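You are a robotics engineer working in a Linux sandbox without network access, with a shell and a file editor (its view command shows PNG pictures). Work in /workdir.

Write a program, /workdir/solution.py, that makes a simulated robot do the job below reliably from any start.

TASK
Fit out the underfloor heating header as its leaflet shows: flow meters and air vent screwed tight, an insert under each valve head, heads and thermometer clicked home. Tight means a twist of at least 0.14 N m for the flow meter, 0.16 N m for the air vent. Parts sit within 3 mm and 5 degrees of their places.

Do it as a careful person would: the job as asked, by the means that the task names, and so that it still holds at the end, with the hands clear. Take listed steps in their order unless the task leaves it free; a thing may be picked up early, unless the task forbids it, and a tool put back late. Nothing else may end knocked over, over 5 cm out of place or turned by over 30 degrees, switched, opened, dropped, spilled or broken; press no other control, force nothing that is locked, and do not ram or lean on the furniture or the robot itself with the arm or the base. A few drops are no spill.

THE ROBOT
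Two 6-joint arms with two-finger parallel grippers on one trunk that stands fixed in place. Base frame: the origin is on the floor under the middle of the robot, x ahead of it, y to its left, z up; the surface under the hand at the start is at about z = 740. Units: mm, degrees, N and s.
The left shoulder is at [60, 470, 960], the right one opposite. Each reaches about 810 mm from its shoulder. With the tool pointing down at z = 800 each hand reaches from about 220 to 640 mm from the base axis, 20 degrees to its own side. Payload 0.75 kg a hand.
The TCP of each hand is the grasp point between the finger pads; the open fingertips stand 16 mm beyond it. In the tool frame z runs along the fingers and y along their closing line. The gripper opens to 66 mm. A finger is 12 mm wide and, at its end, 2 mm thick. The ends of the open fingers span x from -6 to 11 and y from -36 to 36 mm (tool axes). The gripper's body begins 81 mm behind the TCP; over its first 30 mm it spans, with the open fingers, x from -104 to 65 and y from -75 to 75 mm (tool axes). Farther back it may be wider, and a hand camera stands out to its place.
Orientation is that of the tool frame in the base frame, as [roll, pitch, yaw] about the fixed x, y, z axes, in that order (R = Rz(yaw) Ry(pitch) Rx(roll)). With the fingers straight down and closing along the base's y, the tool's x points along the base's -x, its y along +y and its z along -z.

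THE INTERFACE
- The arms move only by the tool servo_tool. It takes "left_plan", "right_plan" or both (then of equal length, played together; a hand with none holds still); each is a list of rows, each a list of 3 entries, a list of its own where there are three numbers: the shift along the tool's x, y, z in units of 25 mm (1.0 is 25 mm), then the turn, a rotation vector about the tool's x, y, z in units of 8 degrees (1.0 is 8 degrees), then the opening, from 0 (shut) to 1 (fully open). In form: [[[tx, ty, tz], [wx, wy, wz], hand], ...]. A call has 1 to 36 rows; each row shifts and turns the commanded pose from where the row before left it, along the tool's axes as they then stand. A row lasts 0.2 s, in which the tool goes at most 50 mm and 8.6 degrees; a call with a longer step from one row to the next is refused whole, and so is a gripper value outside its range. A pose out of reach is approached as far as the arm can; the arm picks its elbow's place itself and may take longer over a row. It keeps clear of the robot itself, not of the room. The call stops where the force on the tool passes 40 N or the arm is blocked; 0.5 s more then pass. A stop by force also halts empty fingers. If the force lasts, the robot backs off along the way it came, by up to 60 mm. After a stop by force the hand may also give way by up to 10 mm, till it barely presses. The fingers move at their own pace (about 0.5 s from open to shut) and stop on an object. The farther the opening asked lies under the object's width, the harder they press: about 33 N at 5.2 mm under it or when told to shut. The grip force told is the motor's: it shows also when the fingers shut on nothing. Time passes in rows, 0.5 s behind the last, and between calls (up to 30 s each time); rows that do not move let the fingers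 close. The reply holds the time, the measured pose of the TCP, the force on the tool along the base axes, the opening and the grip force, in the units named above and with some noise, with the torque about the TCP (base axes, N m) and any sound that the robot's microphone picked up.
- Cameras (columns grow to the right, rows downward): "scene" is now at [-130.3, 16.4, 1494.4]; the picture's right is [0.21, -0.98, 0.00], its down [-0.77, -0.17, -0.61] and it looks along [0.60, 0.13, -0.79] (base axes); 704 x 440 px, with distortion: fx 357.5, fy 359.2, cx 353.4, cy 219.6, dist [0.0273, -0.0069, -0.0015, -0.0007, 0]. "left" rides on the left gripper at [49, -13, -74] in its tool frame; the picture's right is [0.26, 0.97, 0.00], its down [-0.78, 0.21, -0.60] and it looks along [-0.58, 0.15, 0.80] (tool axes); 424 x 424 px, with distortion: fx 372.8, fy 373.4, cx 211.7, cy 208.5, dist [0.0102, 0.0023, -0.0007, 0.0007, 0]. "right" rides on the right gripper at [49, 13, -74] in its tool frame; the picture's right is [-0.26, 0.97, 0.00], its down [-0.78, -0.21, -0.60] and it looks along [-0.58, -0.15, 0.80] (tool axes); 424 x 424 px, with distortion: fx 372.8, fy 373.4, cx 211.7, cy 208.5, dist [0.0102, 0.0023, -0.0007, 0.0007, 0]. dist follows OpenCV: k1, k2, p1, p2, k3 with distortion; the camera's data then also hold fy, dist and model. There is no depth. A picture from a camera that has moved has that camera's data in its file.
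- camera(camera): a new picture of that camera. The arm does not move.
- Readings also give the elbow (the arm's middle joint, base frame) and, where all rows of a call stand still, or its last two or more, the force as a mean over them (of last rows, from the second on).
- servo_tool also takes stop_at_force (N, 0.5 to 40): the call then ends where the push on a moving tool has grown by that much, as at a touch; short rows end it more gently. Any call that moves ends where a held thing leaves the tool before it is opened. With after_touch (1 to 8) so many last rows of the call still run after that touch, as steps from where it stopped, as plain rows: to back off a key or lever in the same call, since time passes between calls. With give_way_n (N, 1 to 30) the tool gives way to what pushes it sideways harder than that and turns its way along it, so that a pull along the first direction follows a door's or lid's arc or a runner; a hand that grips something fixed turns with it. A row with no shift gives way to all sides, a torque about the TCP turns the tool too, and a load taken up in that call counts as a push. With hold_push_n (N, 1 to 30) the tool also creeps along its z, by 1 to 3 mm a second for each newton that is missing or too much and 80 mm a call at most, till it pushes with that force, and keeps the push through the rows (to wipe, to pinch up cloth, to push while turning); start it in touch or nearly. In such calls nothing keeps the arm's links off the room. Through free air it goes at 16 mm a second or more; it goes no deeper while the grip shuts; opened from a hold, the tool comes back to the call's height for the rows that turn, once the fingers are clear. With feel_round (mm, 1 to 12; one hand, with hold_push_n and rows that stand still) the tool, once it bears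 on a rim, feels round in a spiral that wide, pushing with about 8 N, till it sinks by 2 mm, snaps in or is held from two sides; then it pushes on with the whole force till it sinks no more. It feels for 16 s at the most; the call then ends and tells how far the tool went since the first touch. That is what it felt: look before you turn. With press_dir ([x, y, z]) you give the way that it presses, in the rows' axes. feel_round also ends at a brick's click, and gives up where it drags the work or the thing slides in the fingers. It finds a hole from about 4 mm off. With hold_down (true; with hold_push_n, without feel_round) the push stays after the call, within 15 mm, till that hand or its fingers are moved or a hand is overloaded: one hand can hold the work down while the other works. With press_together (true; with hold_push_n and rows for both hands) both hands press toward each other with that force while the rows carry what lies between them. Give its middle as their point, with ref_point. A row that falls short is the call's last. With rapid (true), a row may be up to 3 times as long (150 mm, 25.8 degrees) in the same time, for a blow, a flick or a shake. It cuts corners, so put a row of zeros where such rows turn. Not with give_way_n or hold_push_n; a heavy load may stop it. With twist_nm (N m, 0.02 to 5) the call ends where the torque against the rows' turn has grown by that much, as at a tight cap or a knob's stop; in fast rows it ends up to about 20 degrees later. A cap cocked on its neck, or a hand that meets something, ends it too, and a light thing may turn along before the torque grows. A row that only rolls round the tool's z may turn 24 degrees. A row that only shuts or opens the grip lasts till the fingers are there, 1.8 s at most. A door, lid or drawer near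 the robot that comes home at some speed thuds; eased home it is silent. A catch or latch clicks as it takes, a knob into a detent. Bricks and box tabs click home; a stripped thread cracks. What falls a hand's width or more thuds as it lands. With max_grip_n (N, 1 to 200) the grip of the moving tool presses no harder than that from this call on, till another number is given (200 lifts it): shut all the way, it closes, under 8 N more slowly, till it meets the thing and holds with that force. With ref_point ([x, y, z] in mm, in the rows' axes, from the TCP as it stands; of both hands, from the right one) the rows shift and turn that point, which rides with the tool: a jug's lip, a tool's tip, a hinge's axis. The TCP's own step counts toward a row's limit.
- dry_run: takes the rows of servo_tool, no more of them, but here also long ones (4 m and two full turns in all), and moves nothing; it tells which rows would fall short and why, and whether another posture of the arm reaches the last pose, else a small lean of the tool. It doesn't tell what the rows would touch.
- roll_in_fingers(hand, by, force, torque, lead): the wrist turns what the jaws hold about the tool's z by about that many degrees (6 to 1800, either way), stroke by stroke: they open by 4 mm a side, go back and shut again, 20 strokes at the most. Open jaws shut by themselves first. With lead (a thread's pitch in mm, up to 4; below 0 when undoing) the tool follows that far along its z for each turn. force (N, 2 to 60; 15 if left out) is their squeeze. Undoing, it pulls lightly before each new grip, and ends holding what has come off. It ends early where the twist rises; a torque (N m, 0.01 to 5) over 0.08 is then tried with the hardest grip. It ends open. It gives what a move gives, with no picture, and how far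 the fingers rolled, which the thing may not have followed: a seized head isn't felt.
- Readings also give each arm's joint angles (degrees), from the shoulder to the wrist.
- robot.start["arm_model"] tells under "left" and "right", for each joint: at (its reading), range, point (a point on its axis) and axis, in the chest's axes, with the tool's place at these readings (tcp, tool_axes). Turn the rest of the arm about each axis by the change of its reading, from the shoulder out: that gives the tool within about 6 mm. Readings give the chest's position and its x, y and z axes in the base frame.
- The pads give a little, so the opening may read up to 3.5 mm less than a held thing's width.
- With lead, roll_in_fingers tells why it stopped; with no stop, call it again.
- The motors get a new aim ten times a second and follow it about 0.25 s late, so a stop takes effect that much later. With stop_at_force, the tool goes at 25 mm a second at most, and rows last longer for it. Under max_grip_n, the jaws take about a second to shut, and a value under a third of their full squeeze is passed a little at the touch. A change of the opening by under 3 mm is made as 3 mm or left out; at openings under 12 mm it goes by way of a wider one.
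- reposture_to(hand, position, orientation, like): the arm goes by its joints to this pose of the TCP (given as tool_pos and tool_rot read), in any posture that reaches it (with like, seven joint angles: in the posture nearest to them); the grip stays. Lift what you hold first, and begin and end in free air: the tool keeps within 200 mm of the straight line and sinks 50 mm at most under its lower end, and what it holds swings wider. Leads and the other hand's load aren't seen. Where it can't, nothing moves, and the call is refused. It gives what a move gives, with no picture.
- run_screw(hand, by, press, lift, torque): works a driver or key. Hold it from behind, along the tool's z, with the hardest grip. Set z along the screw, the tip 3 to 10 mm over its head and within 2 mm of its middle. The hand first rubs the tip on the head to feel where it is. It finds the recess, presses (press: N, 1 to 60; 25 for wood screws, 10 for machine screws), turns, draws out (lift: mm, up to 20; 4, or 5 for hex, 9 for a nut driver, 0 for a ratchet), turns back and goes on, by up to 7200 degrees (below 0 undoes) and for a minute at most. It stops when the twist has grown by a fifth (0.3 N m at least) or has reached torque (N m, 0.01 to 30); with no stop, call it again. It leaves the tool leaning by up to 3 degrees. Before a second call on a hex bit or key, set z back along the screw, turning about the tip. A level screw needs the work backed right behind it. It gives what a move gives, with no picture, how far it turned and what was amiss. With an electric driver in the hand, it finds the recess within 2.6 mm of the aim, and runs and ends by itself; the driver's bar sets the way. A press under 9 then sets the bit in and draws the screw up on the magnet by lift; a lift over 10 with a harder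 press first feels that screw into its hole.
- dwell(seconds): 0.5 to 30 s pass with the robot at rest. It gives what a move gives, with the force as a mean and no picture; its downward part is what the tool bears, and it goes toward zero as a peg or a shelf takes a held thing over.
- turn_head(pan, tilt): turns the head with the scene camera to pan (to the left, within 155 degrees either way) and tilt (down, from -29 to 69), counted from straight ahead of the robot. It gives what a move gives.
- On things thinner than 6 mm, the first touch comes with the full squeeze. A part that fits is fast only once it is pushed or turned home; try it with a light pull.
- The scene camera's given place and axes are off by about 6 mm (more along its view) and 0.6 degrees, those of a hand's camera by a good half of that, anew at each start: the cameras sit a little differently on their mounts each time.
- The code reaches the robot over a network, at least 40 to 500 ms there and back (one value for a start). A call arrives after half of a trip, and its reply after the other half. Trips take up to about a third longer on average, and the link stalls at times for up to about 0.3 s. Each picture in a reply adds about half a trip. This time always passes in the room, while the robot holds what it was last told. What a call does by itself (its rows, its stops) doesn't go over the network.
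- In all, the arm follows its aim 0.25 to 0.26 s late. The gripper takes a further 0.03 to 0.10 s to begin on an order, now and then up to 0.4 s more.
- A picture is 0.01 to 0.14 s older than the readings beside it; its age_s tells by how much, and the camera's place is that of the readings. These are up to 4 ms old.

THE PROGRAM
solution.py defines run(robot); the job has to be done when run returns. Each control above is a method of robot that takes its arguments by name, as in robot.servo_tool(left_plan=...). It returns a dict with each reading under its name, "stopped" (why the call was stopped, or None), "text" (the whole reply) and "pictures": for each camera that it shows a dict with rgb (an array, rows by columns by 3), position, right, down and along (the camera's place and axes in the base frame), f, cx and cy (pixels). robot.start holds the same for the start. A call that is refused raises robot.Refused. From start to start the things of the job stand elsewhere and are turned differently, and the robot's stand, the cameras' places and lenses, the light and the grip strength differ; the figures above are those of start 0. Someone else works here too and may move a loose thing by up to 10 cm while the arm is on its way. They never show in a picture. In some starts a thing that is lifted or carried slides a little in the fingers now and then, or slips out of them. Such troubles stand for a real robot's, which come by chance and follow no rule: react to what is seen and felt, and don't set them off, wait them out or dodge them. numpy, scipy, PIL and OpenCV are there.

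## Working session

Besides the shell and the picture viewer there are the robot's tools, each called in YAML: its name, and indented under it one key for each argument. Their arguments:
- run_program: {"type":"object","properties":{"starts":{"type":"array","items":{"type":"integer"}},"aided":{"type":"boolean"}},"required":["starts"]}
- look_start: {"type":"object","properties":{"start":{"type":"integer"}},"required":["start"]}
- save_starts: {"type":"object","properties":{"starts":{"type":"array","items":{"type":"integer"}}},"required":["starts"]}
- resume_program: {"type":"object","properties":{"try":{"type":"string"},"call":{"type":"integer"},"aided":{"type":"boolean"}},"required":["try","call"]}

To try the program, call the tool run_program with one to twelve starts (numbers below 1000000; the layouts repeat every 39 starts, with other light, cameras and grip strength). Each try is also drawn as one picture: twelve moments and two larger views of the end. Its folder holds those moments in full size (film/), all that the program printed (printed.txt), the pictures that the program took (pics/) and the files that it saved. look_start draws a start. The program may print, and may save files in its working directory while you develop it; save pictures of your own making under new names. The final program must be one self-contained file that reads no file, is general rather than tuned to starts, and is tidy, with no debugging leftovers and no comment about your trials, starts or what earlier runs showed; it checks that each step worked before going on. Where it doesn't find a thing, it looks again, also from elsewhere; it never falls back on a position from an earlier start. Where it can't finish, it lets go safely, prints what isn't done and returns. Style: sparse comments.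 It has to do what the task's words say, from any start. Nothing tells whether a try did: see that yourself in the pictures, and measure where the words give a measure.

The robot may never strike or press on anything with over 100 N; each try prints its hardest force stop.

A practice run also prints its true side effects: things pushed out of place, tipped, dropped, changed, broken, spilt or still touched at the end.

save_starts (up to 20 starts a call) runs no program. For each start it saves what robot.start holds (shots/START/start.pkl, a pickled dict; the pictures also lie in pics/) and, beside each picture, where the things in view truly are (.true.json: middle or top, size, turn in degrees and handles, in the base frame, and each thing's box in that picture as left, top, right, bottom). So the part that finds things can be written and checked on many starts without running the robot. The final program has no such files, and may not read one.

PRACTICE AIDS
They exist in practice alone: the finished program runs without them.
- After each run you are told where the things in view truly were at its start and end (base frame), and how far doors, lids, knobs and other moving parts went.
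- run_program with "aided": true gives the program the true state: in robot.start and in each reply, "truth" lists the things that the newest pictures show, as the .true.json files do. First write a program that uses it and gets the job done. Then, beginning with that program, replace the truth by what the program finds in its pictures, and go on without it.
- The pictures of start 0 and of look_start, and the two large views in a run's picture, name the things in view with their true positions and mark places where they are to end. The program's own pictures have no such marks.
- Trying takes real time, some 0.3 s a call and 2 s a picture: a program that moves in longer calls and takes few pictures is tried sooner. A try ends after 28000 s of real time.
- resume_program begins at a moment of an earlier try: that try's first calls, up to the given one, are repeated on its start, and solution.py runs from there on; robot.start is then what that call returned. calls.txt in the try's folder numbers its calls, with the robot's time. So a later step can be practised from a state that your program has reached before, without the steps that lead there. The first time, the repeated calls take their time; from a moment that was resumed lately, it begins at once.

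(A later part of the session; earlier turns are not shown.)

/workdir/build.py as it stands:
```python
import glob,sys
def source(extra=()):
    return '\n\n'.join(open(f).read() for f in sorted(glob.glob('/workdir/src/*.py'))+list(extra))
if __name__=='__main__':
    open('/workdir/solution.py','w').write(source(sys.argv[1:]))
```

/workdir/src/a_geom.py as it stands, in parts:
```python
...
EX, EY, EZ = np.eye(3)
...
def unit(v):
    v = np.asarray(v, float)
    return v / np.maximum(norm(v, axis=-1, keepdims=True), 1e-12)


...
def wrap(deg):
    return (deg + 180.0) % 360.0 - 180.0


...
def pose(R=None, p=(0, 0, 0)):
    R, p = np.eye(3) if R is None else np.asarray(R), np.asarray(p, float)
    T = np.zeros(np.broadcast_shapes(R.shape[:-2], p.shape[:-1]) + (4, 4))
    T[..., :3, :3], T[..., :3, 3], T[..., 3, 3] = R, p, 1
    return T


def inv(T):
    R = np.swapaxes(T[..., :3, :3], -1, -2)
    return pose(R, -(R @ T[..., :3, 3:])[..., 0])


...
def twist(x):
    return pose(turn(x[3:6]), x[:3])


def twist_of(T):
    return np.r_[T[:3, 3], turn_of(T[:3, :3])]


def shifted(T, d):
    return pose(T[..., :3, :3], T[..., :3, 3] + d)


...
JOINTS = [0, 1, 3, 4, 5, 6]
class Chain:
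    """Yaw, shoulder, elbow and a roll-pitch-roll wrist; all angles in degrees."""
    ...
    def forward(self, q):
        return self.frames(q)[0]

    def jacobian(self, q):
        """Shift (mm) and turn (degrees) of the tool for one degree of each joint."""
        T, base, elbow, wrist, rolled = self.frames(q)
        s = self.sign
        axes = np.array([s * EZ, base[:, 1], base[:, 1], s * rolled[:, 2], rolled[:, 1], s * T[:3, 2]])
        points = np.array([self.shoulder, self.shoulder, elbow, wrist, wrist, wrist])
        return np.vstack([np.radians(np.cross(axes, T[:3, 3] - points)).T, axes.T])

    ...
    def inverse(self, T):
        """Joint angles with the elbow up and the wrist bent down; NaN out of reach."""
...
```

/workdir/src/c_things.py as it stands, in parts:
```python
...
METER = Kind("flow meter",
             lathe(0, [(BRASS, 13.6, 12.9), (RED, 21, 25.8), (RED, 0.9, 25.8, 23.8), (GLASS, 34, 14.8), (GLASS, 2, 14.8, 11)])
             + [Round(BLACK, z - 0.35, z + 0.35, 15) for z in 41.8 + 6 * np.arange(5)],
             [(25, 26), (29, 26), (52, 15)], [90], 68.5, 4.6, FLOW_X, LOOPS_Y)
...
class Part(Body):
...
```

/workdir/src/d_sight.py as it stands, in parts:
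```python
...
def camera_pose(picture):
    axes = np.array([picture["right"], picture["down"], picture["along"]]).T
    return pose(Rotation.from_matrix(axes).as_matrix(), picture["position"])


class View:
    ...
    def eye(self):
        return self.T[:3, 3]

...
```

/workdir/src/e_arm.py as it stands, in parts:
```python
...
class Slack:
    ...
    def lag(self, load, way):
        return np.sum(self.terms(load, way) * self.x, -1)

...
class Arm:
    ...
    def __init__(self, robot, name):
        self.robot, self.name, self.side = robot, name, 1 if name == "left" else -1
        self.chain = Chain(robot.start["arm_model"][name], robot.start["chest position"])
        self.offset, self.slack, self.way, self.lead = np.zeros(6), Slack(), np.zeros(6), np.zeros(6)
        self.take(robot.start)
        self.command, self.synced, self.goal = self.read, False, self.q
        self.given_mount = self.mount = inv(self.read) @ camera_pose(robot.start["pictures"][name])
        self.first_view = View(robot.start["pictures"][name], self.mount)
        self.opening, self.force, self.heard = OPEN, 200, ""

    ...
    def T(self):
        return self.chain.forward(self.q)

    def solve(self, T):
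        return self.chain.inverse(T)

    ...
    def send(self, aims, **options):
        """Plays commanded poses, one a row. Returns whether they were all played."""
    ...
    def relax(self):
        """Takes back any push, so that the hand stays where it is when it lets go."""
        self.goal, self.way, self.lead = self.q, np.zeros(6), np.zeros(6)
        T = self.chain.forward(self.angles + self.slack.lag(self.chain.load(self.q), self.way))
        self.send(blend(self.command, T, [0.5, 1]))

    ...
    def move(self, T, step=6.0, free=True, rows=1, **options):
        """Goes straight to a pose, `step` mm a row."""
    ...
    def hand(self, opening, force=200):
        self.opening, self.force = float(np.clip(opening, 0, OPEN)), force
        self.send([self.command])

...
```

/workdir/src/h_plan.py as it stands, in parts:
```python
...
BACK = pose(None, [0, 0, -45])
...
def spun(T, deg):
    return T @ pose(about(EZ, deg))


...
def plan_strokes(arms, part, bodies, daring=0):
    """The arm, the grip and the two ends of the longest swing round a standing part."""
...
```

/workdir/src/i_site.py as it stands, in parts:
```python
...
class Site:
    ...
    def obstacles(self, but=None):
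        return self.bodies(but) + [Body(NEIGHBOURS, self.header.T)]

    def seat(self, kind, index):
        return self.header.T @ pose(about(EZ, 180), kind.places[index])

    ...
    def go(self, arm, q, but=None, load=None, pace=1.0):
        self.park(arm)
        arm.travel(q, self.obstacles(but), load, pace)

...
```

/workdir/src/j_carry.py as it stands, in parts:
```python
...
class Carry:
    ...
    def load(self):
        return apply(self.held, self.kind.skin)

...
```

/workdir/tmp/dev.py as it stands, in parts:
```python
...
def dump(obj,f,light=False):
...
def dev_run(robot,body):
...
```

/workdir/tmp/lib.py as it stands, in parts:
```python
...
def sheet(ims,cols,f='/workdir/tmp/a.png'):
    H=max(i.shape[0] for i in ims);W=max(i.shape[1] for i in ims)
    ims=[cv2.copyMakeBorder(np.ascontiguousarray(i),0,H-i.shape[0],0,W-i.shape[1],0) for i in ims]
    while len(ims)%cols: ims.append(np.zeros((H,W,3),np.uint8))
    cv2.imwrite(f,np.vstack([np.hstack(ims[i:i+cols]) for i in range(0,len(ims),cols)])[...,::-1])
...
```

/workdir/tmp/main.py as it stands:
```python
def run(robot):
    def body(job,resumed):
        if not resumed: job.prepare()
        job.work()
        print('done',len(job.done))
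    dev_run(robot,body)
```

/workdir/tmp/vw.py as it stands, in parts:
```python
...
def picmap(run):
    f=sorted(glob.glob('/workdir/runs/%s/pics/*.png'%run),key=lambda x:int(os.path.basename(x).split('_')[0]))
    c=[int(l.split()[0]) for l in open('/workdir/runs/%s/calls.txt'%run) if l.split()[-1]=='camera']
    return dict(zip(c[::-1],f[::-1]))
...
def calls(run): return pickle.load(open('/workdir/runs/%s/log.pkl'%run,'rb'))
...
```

View /workdir/tmp/a.png

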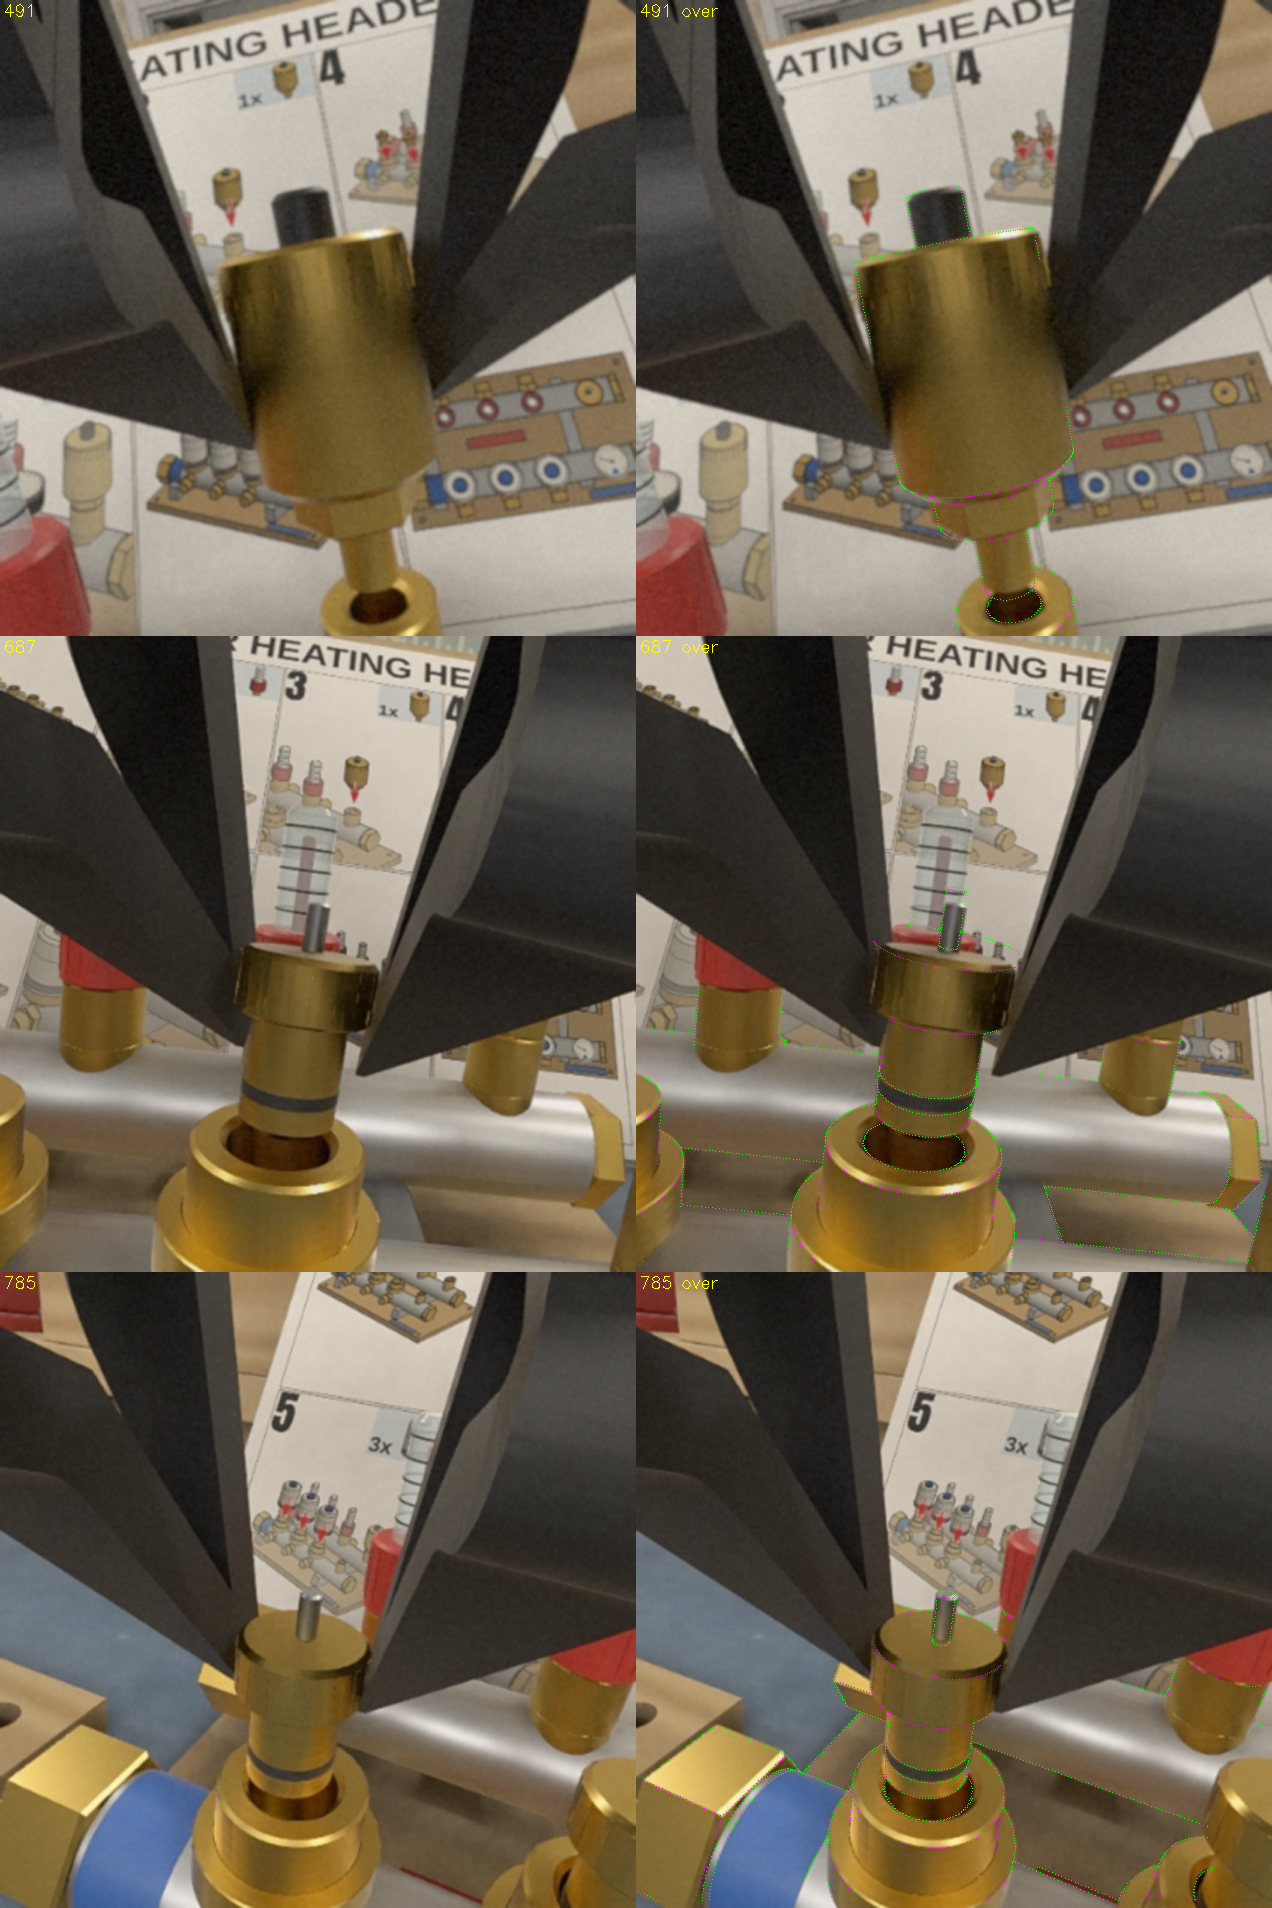

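```bash
cd /workdir && export OMP_NUM_THREADS=1 OPENBLAS_NUM_THREADS=1 && cat > tmp/plant.py <<'E'
exec(open('/workdir/tmp/vw.py').read().split("if __name__")[0])
def plant(run,name):
    start=pickle.load(open('/workdir/shots/%d/start.pkl'%(int(run.split('start')[1])%39),'rb'))
    ch=Chain(start['arm_model'][name],start['chest position']); out=[]; C=None
    rd=lambda r:pose(Rotation.from_euler('xyz',r[name+'_tool_rot'],degrees=True).as_matrix(),r[name+'_tool_pos'])
    for n,k,a,r in calls(run):
        rows=[]
        if k=='reposture_to' and a['hand']==name: C=pose(Rotation.from_euler('xyz',a['orientation'],degrees=True).as_matrix(),a['position']); rows=[ch.inverse(C)]
        elif k=='servo_tool' and name+'_plan' in a and C is not None:
            for t,w,h in a[name+'_plan']: C=C@twist(np.r_[np.array(t)*25,np.array(w)*8]); rows.append(ch.inverse(C))
            if r['stopped']: C=rd(r)
        else: continue
        q=ch.inverse(rd(r)); J=ch.jacobian(q); F=np.array(r[name+'_ft_force']); M=np.array(r[name+'_wrist_torque'])
        tau=-(np.degrees(J[:3]).T@F/1000+J[3:].T@M)
        out.append(dict(n=n,k=k,cmd=ch.inverse(C),rows=np.array(rows),q=q,tau=tau,load=ch.load(q),F=F,M=M,t=r['t'],w=r[name+'_grip_width']))
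    return ch,out
E
cat > tmp/kp2.py <<'E'
exec(open('/workdir/tmp/plant.py').read())
import matplotlib; matplotlib.use('Agg'); import matplotlib.pyplot as plt
fig,ax=plt.subplots(2,6,figsize=(18,7))
for row,name in enumerate(('left','right')):
    ch,D=plant('016_start0',name); lag=np.array([d['cmd']-d['q'] for d in D]); tau=np.array([d['tau'] for d in D]); load=np.array([d['load'] for d in D]); n=np.array([d['n'] for d in D])
    for j in range(6):
        A=np.c_[lag[:,j],load[:,j],np.ones(len(D))]; x=np.linalg.lstsq(A,tau[:,j],rcond=None)[0]; print(name,j,x,(tau[:,j]-A@x).std(),tau[:,j].std())
        ax[row,j].scatter(lag[:,j],tau[:,j],c=n,s=6)
plt.tight_layout(); plt.savefig('/workdir/tmp/a.png',dpi=80)
E
python3 tmp/kp2.py
```

```text
Traceback (most recent call last):
  File "/workdir/tmp/kp2.py", line 2, in <module>
    import matplotlib; matplotlib.use('Agg'); import matplotlib.pyplot as plt
    ^^^^^^^^^^^^^^^^^
ModuleNotFoundError: No module named 'matplotlib'
```

```bash
cd /workdir && export OMP_NUM_THREADS=1 OPENBLAS_NUM_THREADS=1 && cat >> tmp/plant.py <<'E'
def scatter(x,y,c=None,size=300,text=''):
    im=np.full((size,size,3),255,np.uint8); lo,hi=np.array([x.min(),y.min()]),np.array([x.max(),y.max()]); f=lambda p:((np.array(p)-lo)/(hi-lo+1e-9)*(size-20)+10).astype(int)*[1,-1]+[0,size]
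    o=f([0,0]); cv2.line(im,(int(o[0]),0),(int(o[0]),size),(200,200,200)); cv2.line(im,(0,int(o[1])),(size,int(o[1])),(200,200,200))
    c=np.zeros(len(x)) if c is None else (c-c.min())/(np.ptp(c)+1e-9); cols=cv2.applyColorMap((c*255).astype(np.uint8)[:,None],cv2.COLORMAP_JET)[:,0,::-1]
    for p,k in zip(np.c_[x,y],cols): cv2.circle(im,tuple(map(int,f(p))),2,tuple(map(int,k)),-1)
    cv2.putText(im,'%s x %.2f..%.2f y %.2f..%.2f'%(text,lo[0],hi[0],lo[1],hi[1]),(2,12),0,.38,(0,0,0)); return im
E
cat > tmp/kp2.py <<'E'
exec(open('/workdir/tmp/plant.py').read())
ims=[]
for row,name in enumerate(('left','right')):
    ch,D=plant('016_start0',name); lag=np.array([d['cmd']-d['q'] for d in D]); tau=np.array([d['tau'] for d in D]); load=np.array([d['load'] for d in D]); n=np.array([d['n'] for d in D])
    for j in range(6):
        A=np.c_[lag[:,j],load[:,j],np.ones(len(D))]; x=np.linalg.lstsq(A,tau[:,j],rcond=None)[0]; print(name,j,x,(tau[:,j]-A@x).std(),tau[:,j].std())
        ims.append(scatter(lag[:,j],tau[:,j],load[:,j],260,'J%d'%(j+1)))
sheet(ims,6)
E
python3 tmp/kp2.py
```

```text
left 0 [ 3.47  0.   -0.33] 1.61149085899354 1.7176011094751693
left 1 [ 1.64 -3.8   4.77] 1.553756401105778 1.916895172784367
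left 2 [3.62 0.14 0.85] 1.6917610391839673 2.6221680850992612
left 3 [ 0.22 -0.36  0.04] 0.41947314176151645 0.46074817773784443
left 4 [-0.88 -1.62 -1.33] 1.493250511713177 1.5986935203940087
left 5 [ 0.05  0.   -0.01] 0.07327669952816099 0.07510129363131274
right 0 [6.59 0.   0.07] 1.7949464689185117 2.1667232793714604
right 1 [1.58 0.21 1.17] 1.97772361463607 2.435178836813576
right 2 [ 4.62  2.98 -2.16] 2.5867464536614238 3.2320830649560164
right 3 [ 0.24 -0.12  0.02] 0.3461968380411059 0.37292375208628686
right 4 [-0.98  0.11 -1.88] 2.312798974857515 2.331671998610996
right 5 [0.07 0.   0.01] 0.06481103497319128 0.07473876191887185
```

View /workdir/tmp/a.png

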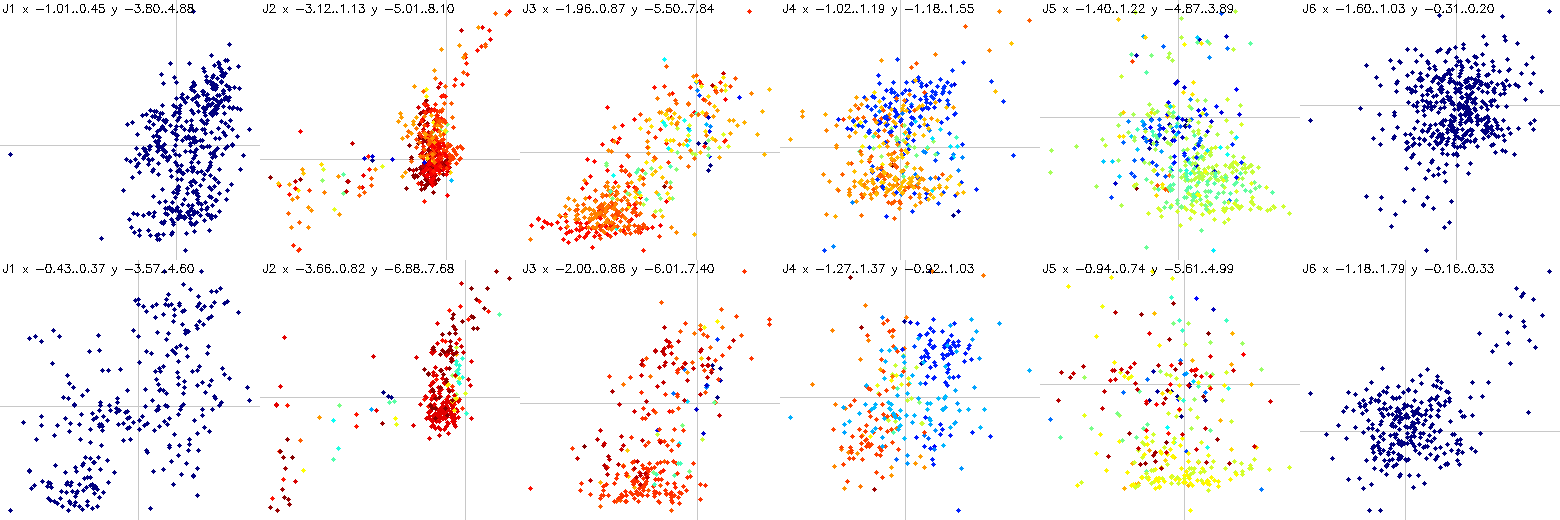

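```bash
cd /workdir && export OMP_NUM_THREADS=1 OPENBLAS_NUM_THREADS=1 && cat > tmp/kp3.py <<'E'
exec(open('/workdir/tmp/plant.py').read())
ch,D=plant('016_start0','left')
for a,b in zip(D,D[1:]):
    if 72<=b['n']<=112 or 205<=b['n']<=228:
        print(b['n'],b['k'][:3],len(b['rows']),'dc',b['cmd']-a['cmd'],'dq',b['q']-a['q'],'lag',b['cmd']-b['q'],'F',b['F'].round(),b['M'])
E
python3 tmp/kp3.py | sed 's/  */ /g'
```

```text
72 ser 4 dc [-1.36 -4.5 1.98 1.02 -4.27 -2.44] dq [-1.43 -2.55 1.62 1.2 -3.73 -2.19] lag [ 0.01 -2.19 0.51 -0.2 -0.45 0.05] F [ 8. -6. -9.] [0.4 0.04 0.09]
73 ser 7 dc [-2.52 4.51 2.3 -3.81 -4.39 2.78] dq [-2.35 2.31 2.67 -3.76 -4.75 2.69] lag [-0.17 0.02 0.15 -0.24 -0.09 0.14] F [ 4. -3. 5.] [0.3 0.16 0.19]
75 ser 5 dc [-1.33 1.29 0.44 -1.05 -1.51 0.65] dq [-1.33 1.32 0.56 -0.94 -1.45 0.65] lag [-0.17 -0.01 0.02 -0.35 -0.15 0.15] F [-1. -3. 6.] [0.31 0.14 0.18]
76 ser 2 dc [-0.4 0.4 0.07 -0.59 -0.59 0.32] dq [-0.46 0.5 -0.01 -0.52 -0.5 0.23] lag [-0.1 -0.11 0.1 -0.42 -0.24 0.24] F [ 0. -1. 6.] [0.33 0.11 0.18]
77 ser 1 dc [0. 0. 0. 0. 0. 0.] dq [ 0.01 0.16 -0.05 -0.25 0.05 0.2 ] lag [-0.11 -0.27 0.15 -0.17 -0.29 0.03] F [-4. 1. 5.] [-0.11 -0.06 -0.07]
78 ser 1 dc [0. 0. 0. 0. 0. 0.] dq [-0.01 0.01 -0.02 0.03 0.02 -0.1 ] lag [-0.11 -0.28 0.17 -0.2 -0.31 0.13] F [-3. 1. 6.] [-0.04 -0.04 -0.06]
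79 ser 12 dc [ 0. -11.93 1.08 3.36 7.27 -7.12] dq [ -0.19 -10.39 1.21 3.15 6.43 -6.85] lag [ 0.09 -1.82 0.04 0.01 0.53 -0.14] F [ 8. -5. -9.] [-0.36 -0.2 -0.23]
81 ser 35 dc [ 3.08 18.97 -50.65 86.65 -30.64 -31.81] dq [ 3.04 17.54 -50.31 86.53 -30. -32.07] lag [ 0.12 -0.39 -0.29 0.14 -0.12 0.12] F [ 1. -0. 5.] [ 0.18 0.34 -0.32]
83 ser 7 dc [-0.32 1.44 2.27 2.28 -1.54 -2.86] dq [-0.13 1.54 2. 2.15 -1.37 -2.72] lag [-0.07 -0.49 -0.02 0.27 -0.29 -0.03] F [ 2. -2. 5.] [ 0.19 0.32 -0.31]
85 ser 3 dc [ 0.42 1.05 -1.16 1.45 -1.24 -1.72] dq [ 0.11 1.01 -0.47 1.63 -1.06 -1.89] lag [ 0.24 -0.45 -0.71 0.1 -0.48 0.14] F [-12. 9. 3.] [ 0.15 0.29 -0.36]
87 ser 1 dc [ 0. 0.52 0. 0. 0. -0.65] dq [ 0.1 0.49 0.08 -0.08 -0.3 -0.33] lag [ 0.15 -0.42 -0.79 0.18 -0.17 -0.18] F [-12. 8. 4.] [ 0.09 0.31 -0.31]
88 ser 1 dc [ 0. 0.18 0. 0. -0.51 -0. ] dq [ 0.02 0.17 -0.07 -0.08 -0.42 -0.1 ] lag [ 0.13 -0.41 -0.72 0.26 -0.26 -0.08] F [-10. 7. 4.] [ 0.06 0.32 -0.3 ]
90 ser 2 dc [ 0.21 0.2 0. -1.4 0. 1.26] dq [ 0.11 0.37 -0.09 -0.94 -0.02 1. ] lag [ 0.23 -0.57 -0.64 -0.2 -0.24 0.18] F [-15. 10. 2.] [-0.07 0.24 -0.17]
91 ser 5 dc [ 0. 0.3 0.79 0.82 -0.26 -0.83] dq [ 0.06 0.05 0.06 0.28 -0.16 -0.73] lag [ 0.17 -0.32 0.1 0.34 -0.34 0.08] F [-6. 3. 6.] [ 0.1 -0.06 -0.09]
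92 ser 4 dc [-0. 0.4 0.07 0.57 -0.31 -0.67] dq [-0.04 0.48 -0.16 0.43 -0.04 -0.15] lag [ 0.21 -0.4 0.33 0.49 -0.6 -0.44] F [-3. 3. 5.] [ 0.04 0.19 -0.33]
93 ser 2 dc [-0. 0.09 0.01 0.13 -0.07 -0.15] dq [ 0. 0.04 0.01 0.05 -0.03 -0.06] lag [ 0.21 -0.35 0.34 0.56 -0.64 -0.53] F [-3. 2. 5.] [ 0.07 0.19 -0.32]
94 ser 5 dc [-0. 0.37 0.31 -0.24 0.16 -0. ] dq [ 0.03 0.16 0.36 0.77 -0.65 -0.68] lag [ 0.17 -0.14 0.29 -0.45 0.17 0.15] F [ 7. -3. 5.] [-0.12 0.16 -0.15]
95 ser 5 dc [ 0. 0.41 0.31 -0.18 0.12 -0.07] dq [-0.01 0.01 -0.03 -0. 0.04 0.07] lag [ 0.18 0.26 0.63 -0.62 0.26 0.01] F [ 15. -10. 8.] [ 0.09 0.19 -0.29]
96 ser 2 dc [-0.09 -2.05 -0.94 0.63 -0.26 -0. ] dq [ 0.04 -0.06 0.11 -0.01 -0.16 0.01] lag [ 0.05 -1.73 -0.43 0.01 0.16 -0. ] F [ 8. -6. -3.] [-0.05 0.35 -0.2 ]
97 ser 1 dc [0. 0. 0. 0. 0. 0.] dq [-0.01 0.04 -0.08 -0.19 0.1 0.03] lag [ 0.06 -1.77 -0.35 0.2 0.06 -0.03] F [ 6. -4. -4.] [-0.08 0.04 0.05]
98 ser 11 dc [-2.19 -9.04 8.95 1.61 1.27 -3.18] dq [-2.12 -8.03 8.51 1.28 1.25 -2.7 ] lag [-0.02 -2.78 0.09 0.53 0.07 -0.51] F [ 14. -10. -6.] [ 0.04 -0.34 0.28]
100 ser 36 dc [ 21.87 -7.95 -15.47 -97.57 17.89 152.48] dq [ 21.64 -10.32 -15.01 -96.75 18.06 151.89] lag [ 0.21 -0.41 -0.37 -0.29 -0.1 0.08] F [-5. 10. -1.] [-0.04 0.16 0.05]
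101 ser 8 dc [ 0. 17.15 0.03 0.01 0.09 -0. ] dq [ 0.11 16.94 0.32 0.18 -0.08 0.09] lag [ 0.1 -0.2 -0.66 -0.45 0.07 -0.01] F [-8. 12. 2.] [-0.23 -0.2 -0.28]
102 ser 1 dc [0. 0. 0. 0. 0. 0.] dq [ 0.01 0.01 0.06 -0.06 -0.06 -0.13] lag [ 0.09 -0.21 -0.73 -0.39 0.12 0.12] F [ 1. -3. 3.] [0.29 0.03 0.26]
104 ser 13 dc [-3.06 7.27 -6.82 0.71 -2.4 -2.43] dq [-2.97 7.21 -6.14 0.11 -2.42 -2.04] lag [-0. -0.15 -1.41 0.21 0.14 -0.26] F [-12. 15. 3.] [0.36 0.07 0.28]
105 ser 1 dc [0. 0. 0. 0. 0. 0.] dq [ 0.07 0.21 -0.46 0.27 -0.1 -0.2 ] lag [-0.07 -0.36 -0.95 -0.06 0.23 -0.07] F [-8. 8. 4.] [0.34 0.04 0.25]
106 ser 18 dc [ -19.13 0.12 -0.82 90.7 1.14 -152.09] dq [ -19.21 0.47 -0.81 90.21 1.02 -152.44] lag [ 0.01 -0.71 -0.95 0.43 0.35 0.29] F [-18. 10. 1.] [-0.16 -0.45 0.35]
107 ser 1 dc [0. 0. 0. 0. 0. 0.] dq [-0.03 -0.06 0.1 0.54 -0.06 -0.3 ] lag [ 0.04 -0.65 -1.05 -0.11 0.41 0.59] F [-8. 4. 2.] [ 0.05 -0.33 0.2 ]
108 ser 18 dc [ 19.55 -0.04 0.08 -91.04 -0.1 152.59] dq [ 19.26 -0.32 0.09 -90.8 -0.18 153.08] lag [ 0.33 -0.37 -1.07 -0.35 0.5 0.09] F [-13. 17. 3.] [-0.35 0.01 -0.25]
109 ser 1 dc [0. 0. 0. 0. 0. 0.] dq [ 0.07 0.05 -0.14 -0.1 0.15 0.15] lag [ 0.26 -0.43 -0.93 -0.24 0.36 -0.05] F [0. 0. 2.] [0.23 0.04 0.22]
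110 ser 18 dc [ -19.47 -0.16 0.25 91. 0.01 -152.6 ] dq [ -19.23 -0.16 0.5 90.8 -0.44 -153.1 ] lag [ 0.01 -0.43 -1.18 -0.04 0.81 0.45] F [-18. 9. 1.] [-0.05 -0.34 0.36]
111 ser 1 dc [0. 0. 0. 0. 0. 0.] dq [-0.02 0.04 -0.07 0.14 0.11 -0.08] lag [ 0.03 -0.47 -1.1 -0.18 0.69 0.53] F [-3. -0. 2.] [ 0.04 -0.18 0.12]
112 ser 18 dc [ 19.55 -0.04 0.08 -91.04 -0.1 152.59] dq [ 19.35 -0.28 0.39 -91.16 -0.1 153.21] lag [ 0.23 -0.23 -1.41 -0.06 0.7 -0.08] F [-12. 17. 2.] [-0.38 -0.03 -0.27]
205 ser 6 dc [ 0.37 1.86 1.36 2.16 -0.06 -2.66] dq [ 0.27 1.62 0.85 1.6 -0.14 -2. ] lag [ 0.09 -0.16 -0.19 0.69 0.03 -0.39] F [2. 1. 4.] [-0.11 0.14 -0.41]
207 ser 4 dc [-0.02 1.67 -1.43 1.9 -0.31 -2.61] dq [-0.03 1.76 -0.7 2.41 0.11 -2.8 ] lag [ 0.11 -0.25 -0.92 0.19 -0.39 -0.2 ] F [-9. 6. 3.] [-0.12 0.02 -0.34]
209 ser 2 dc [-0. 0.14 -0. -2.01 -0.67 1.11] dq [-0.01 0.33 -0.23 -1.58 -0.55 0.45] lag [ 0.12 -0.44 -0.69 -0.24 -0.51 0.47] F [-12. 7. 4.] [-0.29 0.15 -0.26]
210 ser 1 dc [-0. 0.21 -0.27 0. -0.03 0.22] dq [ 0.05 0.01 -0.03 -0.15 -0.32 0.53] lag [ 0.07 -0.24 -0.93 -0.09 -0.22 0.16] F [-12. 7. 4.] [-0.3 0.15 -0.27]
212 ser 1 dc [ 0.04 0.35 -0. -0.47 0. 0.28] dq [ 0. 0.42 -0.14 -0.68 -0.08 0.49] lag [ 0.1 -0.31 -0.79 0.12 -0.14 -0.05] F [-12. 6. 4.] [-0.31 0.14 -0.27]
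213 ser 1 dc [ 0.06 0.09 -0.33 0. -0. 0. ] dq [ 0.06 -0.01 -0.1 -0.04 -0.07 -0.01] lag [ 0.1 -0.21 -1.02 0.17 -0.07 -0.04] F [-12. 7. 5.] [-0.06 0.06 -0.28]
214 ser 5 dc [ 0. 0.5 -0.02 0.99 -0.2 -1.11] dq [ 0.01 0.37 -0.39 0.22 -0.03 -0.49] lag [ 0.1 -0.08 -0.66 0.94 -0.24 -0.65] F [-13. 7. 9.] [ 0.47 -0.06 0.26]
215 ser 4 dc [ 0. 0.49 -0.04 0.54 -0.01 -0.71] dq [-0.06 0.12 0.02 0.64 0.24 -0.52] lag [ 0.15 0.3 -0.72 0.84 -0.48 -0.84] F [-17. 11. 11.] [0.53 0. 0.29]
216 ser 5 dc [ 0. 0.62 -0.06 0.67 -0. -0.87] dq [ 0.1 0.37 -0.3 1.07 0.25 -0.8 ] lag [ 0.05 0.55 -0.48 0.43 -0.73 -0.91] F [-18. 8. 14.] [0.37 0.05 0.24]
217 ser 11 dc [-0. -6.7 0.08 -5.48 0.82 6.92] dq [ 0.05 -3.55 0.69 -4.85 -0.04 5.56] lag [ 0. -2.6 -1.09 -0.21 0.14 0.45] F [ 0. 0. -8.] [-0.01 0. 0.07]
218 ser 3 dc [-0.48 2.62 1.85 4.3 0.51 -3.99] dq [-0.28 0.21 1.08 3.59 0.34 -3.46] lag [-0.2 -0.19 -0.31 0.51 0.31 -0.07] F [ 2. -3. 5.] [ 0.35 -0.18 0.25]
220 ser 4 dc [-0.47 2.59 0.61 7.93 2.3 -8.1 ] dq [-0.53 2.68 0.54 8.2 2.39 -8.17] lag [-0.14 -0.28 -0.25 0.24 0.22 -0. ] F [ 2. -2. 4.] [ 0.39 -0.09 0.22]
222 ser 1 dc [-0.06 0.25 0.1 0. 0. -0.31] dq [-0.1 0.17 0.21 0.11 0.18 -0.73] lag [-0.1 -0.2 -0.37 0.12 0.04 0.41] F [ 2. -2. 4.] [ 0.22 -0.05 0.06]
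223 ser 1 dc [-0. 0.46 0. 0.88 0.4 -0.55] dq [ 0.02 0.41 0.18 1.15 -0.03 -0.72] lag [-0.11 -0.15 -0.55 -0.16 0.47 0.58] F [ 2. -1. 4.] [ 0.28 -0.07 0.14]
225 ser 1 dc [ 0. 0.5 0. 0.74 0.4 -0.98] dq [ 0. 0.44 -0.02 0.43 0.2 -0.51] lag [-0.12 -0.08 -0.53 0.16 0.67 0.1 ] F [ 1. -0. 4.] [ 0.39 -0.06 0.25]
226 ser 1 dc [ 0. 0.14 -0. 0.53 0.17 -0.71] dq [-0.01 0.23 0.04 0.12 0.52 -0.54] lag [-0.11 -0.17 -0.57 0.57 0.32 -0.06] F [-4. 1. 5.] [ 0.39 -0.08 0.28]
227 ser 4 dc [-0. 0.37 0.16 0.29 0.08 -0.4 ] dq [-0.04 0.52 -0.01 1.02 0.03 -0.6 ] lag [-0.07 -0.33 -0.4 -0.17 0.37 0.13] F [1. 0. 5.] [ 0.3 -0.04 0.13]
228 ser 5 dc [-0. 0.64 -0.93 0.54 0.09 -0.75] dq [-0.06 0.71 -0.53 -0.2 0.25 -0.53] lag [-0.01 -0.39 -0.79 0.58 0.2 -0.09] F [-16. 8. 6.] [0.28 0. 0.43]
```

```bash
cd /workdir && export OMP_NUM_THREADS=1 OPENBLAS_NUM_THREADS=1 && cat > tmp/kp4.py <<'E'
exec(open('/workdir/tmp/plant.py').read())
L=calls('016_start0'); ch,D=plant('016_start0','left')
R=[r for n,k,a,r in L if k=='servo_tool' and 100<n<400]
for key in('right_tool_pos','right_tool_rot','right_joint angles','right_elbow','right_ft_force','right_wrist_torque'):
    X=np.array([r[key] for r in R]); X=wrap(X-X[0]) if 'rot' in key else X; print(key,X.std(0).round(3).tolist(),np.diff(X,axis=0).std(0).round(3).tolist())
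print(L[104][3]['text']); print(open(picmap('016_start0')[103].replace('png','json')).read())
R=[r for n,k,a,r in L if k=='servo_tool']
rd=lambda r,name='left':pose(Rotation.from_euler('xyz',r[name+'_tool_rot'],degrees=True).as_matrix(),r[name+'_tool_pos'])
E=np.array([twist_of(inv(ch.forward(np.array(r['left_joint angles'])[JOINTS]))@rd(r)) for r in R[:350]]); print(E.mean(0),E.std(0))
E
python3 tmp/kp4.py
```

```text
right_tool_pos [0.296, 0.195, 0.095] [0.022, 0.022, 0.014]
right_tool_rot [0.0, 0.019, 0.0] [0.0, 0.006, 0.0]
right_joint angles [0.0, 0.053, 0.0, 0.06, 0.0, 0.048, 0.0] [0.0, 0.009, 0.0, 0.009, 0.0, 0.006, 0.0]
right_elbow [0.317, 0.0, 0.0] [0.043, 0.0, 0.0]
right_ft_force [1.084, 0.658, 0.747] [0.644, 0.754, 0.731]
right_wrist_torque [0.021, 0.036, 0.021] [0.031, 0.027, 0.028]
t: 301.7
left_tool_pos: [548.5, 44.3, 842.1]
left_tool_rot: [176.5, 43.7, 177.1]
left_ft_force: [-8.1, 8.3, 4.1]
left_mean force: [-10.34, 11.47, 3.25]
left_wrist_torque: [0.34, 0.04, 0.25]
left_grip_width: 24.5
left_gripper_force: 22.7
left_joint angles: [50.9, 52.9, 0.0, 58.1, -46.4, 49.7, 74.4]
left_elbow: [234.0, 257.2, 1093.9]
right_tool_pos: [304.7, -407.0, 1018.5]
right_tool_rot: [-175.8, 1.5, -174.9]
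right_ft_force: [11.8, 4.4, 1.1]
right_mean force: [10.82, 3.91, 2.09]
right_wrist_torque: [0.04, -0.28, 0.03]
right_grip_width: 65.9
right_gripper_force: 0.1
right_joint angles: [17.9, -19.9, 0.0, 118.5, -4.5, 81.0, 13.5]
right_elbow: [15.8, -484.0, 1262.0]
left joints allow a turn about the tool's z of: [250.0, -100.0]
chest position: [0.2, 0.1, 960.0]
chest axes: [[1.0, 0.0, 0.0], [0.0, 1.0, 0.0], [0.0, 0.0, 1.0]]
head pan, tilt: [12.1, 52.3]
{"position": [430.2, 30.2, 900.0], "right": [-0.1805, 0.9738, -0.1386], "down": [0.1436, 0.1655, 0.9758], "along": [0.973, 0.1562, -0.1696], "f": 372.8, "cx": 211.7, "cy": 208.5, "fy": 373.4, "dist": [0.0102, 0.0023, -0.0007, 0.0007, 0], "model": "radial", "age_s": 0.117}
[-0.07 -0.    0.09  0.   -0.04 -0.05] [0.36 0.28 0.28 0.05 0.05 0.05]
```

```bash
cd /workdir && export OMP_NUM_THREADS=1 OPENBLAS_NUM_THREADS=1 && cat > tmp/kp5.py <<'E'
exec(open('/workdir/tmp/plant.py').read())
run='016_start0'; L=calls(run); start=pickle.load(open('/workdir/shots/0/start.pkl','rb'))
rd=lambda r,name:pose(Rotation.from_euler('xyz',r[name+'_tool_rot'],degrees=True).as_matrix(),r[name+'_tool_pos'])
mount={n:inv(rd(start,n))@camera_pose(start['pictures'][n]) for n in('left','right')}
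E=[];prev=None
for i,(n,k,a,r) in enumerate(L):
    if k=='camera':
        name=a['camera']; T=camera_pose(json.load(open(picmap(run)[n].replace('png','json'))))@inv(mount[name]); e=twist_of(inv(rd(prev,name))@T)
        nx=L[i+1] if i+1<len(L) else None; z=nx and nx[1]=='servo_tool' and name+'_plan' in nx[2] and all(np.abs(np.r_[t,w]).max()<1e-6 for t,w,h in nx[2][name+'_plan'])
        E.append(e)
        if z and len(E)<110: print(n,'pic-reply',e,'next-pic',twist_of(inv(T)@rd(nx[3],name)))
    else: prev=r
E=np.array(E); print(E.mean(0),E.std(0))
ch,D=plant(run,'left')
for j in (0,3,4,5):
    S=[(d['n'],d['cmd'][j]-d['q'][j],np.sign(d['rows'][-1][j]-d['rows'][-4][j]),len(d['rows'])) for d in D if len(d['rows'])>8 and abs(d['rows'][-1][j]-d['rows'][-4][j])>.3 and 100<d['n']<445]
    S=np.array(S); f=np.polyfit(S[:,2],S[:,1],1); r=S[:,1]-np.polyval(f,S[:,2]); print('J',j+1,len(S),f,'std',r.std(),'vario',[round(float(np.sqrt(np.mean((r[k:]-r[:-k])**2)/2)),2) for k in(1,2,3,5,10,20)])
E
python3 tmp/kp5.py
```

```text
70 pic-reply [ 0.24  0.33 -0.03  0.05 -0.    0.01] next-pic [-0.04 -0.24  0.26 -0.02  0.    0.05]
192 pic-reply [-0.02  0.19  0.13  0.02 -0.03  0.07] next-pic [ 0.16 -0.25  0.05 -0.02  0.03 -0.07]
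326 pic-reply [-0.11  0.15  0.07  0.02  0.01  0.01] next-pic [ 0.11 -0.15 -0.07 -0.02 -0.01 -0.01]
449 pic-reply [ 0.33 -0.08  0.19 -0.03 -0.07  0.01] next-pic [-1.07  2.44 -0.9  -0.41  0.12  0.37]
472 pic-reply [ 0.04  0.14  0.03 -0.06 -0.08  0.02] next-pic [-0.38 -0.6  -0.06  0.16 -0.02 -0.02]
667 pic-reply [-0.06  0.2   0.44  0.03  0.05  0.01] next-pic [ 0.   -0.1  -0.52 -0.03 -0.05 -0.01]
[ 0.18  0.14  0.32  0.03 -0.02  0.02] [0.36 0.2  0.25 0.06 0.06 0.06]
J 1 122 [0.13 0.12] std 0.12728736363438034 vario [0.09, 0.09, 0.11, 0.11, 0.11, 0.13]
J 4 120 [0.09 0.  ] std 0.23061743974009005 vario [0.23, 0.21, 0.24, 0.24, 0.23, 0.23]
J 5 123 [0.32 0.18] std 0.2594988923302581 vario [0.27, 0.23, 0.25, 0.27, 0.24, 0.24]
J 6 121 [-0.02  0.06] std 0.37403505189859243 vario [0.39, 0.27, 0.4, 0.38, 0.38, 0.38]
```

```bash
cd /workdir && export OMP_NUM_THREADS=1 OPENBLAS_NUM_THREADS=1 && cat > tmp/exp8.py <<'E'
def run(robot):
    def body(job,resumed):
        site=job.site; part=site.fitted[METER,2]; arm,G,(a,b)=plan_strokes(site.arms,Part(METER,site.seat(METER,2)),site.obstacles(part)); rng=np.random.default_rng(0); out=[]
        def note(tag):
            out.append((tag,arm.chain.inverse(arm.command),arm.angles.copy(),arm.read.copy(),arm.command.copy(),arm.reply)); pickle.dump((out,arm.chain.__dict__),open('exp.pkl','wb'))
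        for spin in ((a+b)/2,b+8):
            T=spun(pose(None,part.foot),spin)@G; site.go(arm,arm.solve(T@BACK)); arm.hand(36); arm.move(T,3); arm.hand(0); arm.relax(); note('zero'); base=arm.chain.inverse(arm.command)
            J=np.degrees(arm.chain.jacobian(arm.q)[:3])/1000; u=unit((T[:3,3]-arm.chain.shoulder)*[1,1,0]); v=np.cross(EZ,u); K=np.array([2.4,7,5,1.5,2.2,.3])
            for F in [-18*EZ,-9*EZ,14*EZ,14*u,-14*u,12*v,-12*v,-14*EZ+10*u,-14*EZ-10*u,-14*EZ+8*v,-14*EZ-8*v,-20*EZ]:
                for c,tag in((base+J.T@F/K,'push'),(base,'back')):
                    c0=arm.chain.inverse(arm.command); arm.send(arm.chain.forward(np.vstack([np.linspace(c0,c,5)[1:],[c]*4]))); note((tag,F,spin))
            arm.relax(); arm.hand(40); arm.move(T@BACK)
        T=spun(pose(None,part.foot+45*EZ),(a+b)/2)@G@BACK; site.go(arm,arm.solve(T)); arm.move(shifted(T,-10*EZ),3); note('start')
        for tag,d,n in(('still',np.zeros(3),4),('down',-.25*EZ,16),('side',.25*v,16),('down1',-1*EZ,10)):
            for k in range(n): arm.send([shifted(arm.command,d)]); note(tag)
        for j in(4,0,5):
            for k in range(16): arm.send([arm.chain.forward(arm.chain.inverse(arm.command)+.08*np.eye(6)[j])]); note('J%d'%(j+1))
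    dev_run(robot,body)
E
echo '{"try":"016_start0","call":188}' > tmp/resume.json; python3 build.py tmp/dev.py tmp/exp8.py
```

```text
(no output)
```

resume_program:
  try: "016_start0"
  call: 188

```text
start 0: the program ran to its end; ended at 804 s after 162 calls; force stops 0; side effects: none; picture: runs/017_start0/film.png
truly, at the start (base frame, mm): valve insert middle [618.0, 460.0, 758.0], turned -131.0 degrees; valve insert middle [414.0, 86.0, 758.0], turned 119.0 degrees; valve insert middle [377.0, 31.0, 758.0], turned -17.0 degrees; flow meter middle [363.0, 222.0, 753.0], turned -13.0 degrees; valve head middle [462.0, -134.0, 760.0], turned 82.0 degrees; flow meter middle [368.0, 329.0, 753.0], turned -38.0 degrees; valve head middle [329.0, 136.0, 760.0], turned -174.0 degrees; flow meter middle [364.0, 422.0, 753.0], turned -91.0 degrees; valve head middle [338.0, -113.0, 760.0], turned 18.0 degrees; air vent middle [583.0, -107.0, 756.0], turned -100.0 degrees; thermometer middle [373.0, -292.0, 755.0], turned 123.0 degrees; drilled block middle [477.0, 338.0, 750.0], turned -90.0 degrees; drilled block middle [557.0, -186.0, 751.0], turned -90.0 degrees; leaflet middle [721.0, 70.0, 873.0], turned -90.0 degrees
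truly, at the end (base frame, mm): valve insert middle [618.0, 460.0, 758.0], turned -131.0 degrees; valve insert middle [414.0, 86.0, 758.0], turned 119.0 degrees; valve insert middle [377.0, 31.0, 758.0], turned -17.0 degrees; flow meter middle [363.0, 222.0, 753.0], turned -13.0 degrees; valve head middle [462.0, -134.0, 760.0], turned 82.0 degrees; flow meter middle [368.0, 329.0, 753.0], turned -38.0 degrees; valve head middle [329.0, 136.0, 760.0], turned -174.0 degrees; flow meter middle [549.0, 45.0, 844.0], turned 112.0 degrees; valve head middle [338.0, -113.0, 760.0], turned 18.0 degrees; air vent middle [583.0, -107.0, 756.0], turned -100.0 degrees; thermometer middle [373.0, -292.0, 755.0], turned 123.0 degrees; leaflet middle [721.0, 70.0, 873.0], turned -90.0 degrees; drilled block middle [557.0, -186.0, 751.0], turned -90.0 degrees; drilled block middle [477.0, 338.0, 750.0], turned -90.0 degrees; red tray middle [462.0, -480.0, 752.0], turned -90.0 degrees
truly, parts that move: element tester range dial turns from 0 (shut) to 150 (open) degrees: 0 at the start, 0 to 0 on the way, 0 at the end; press tool jaw turns from 0 (shut) to 85 (open) degrees: -0 at the start, -0 to -0 on the way, -0 at the end
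```

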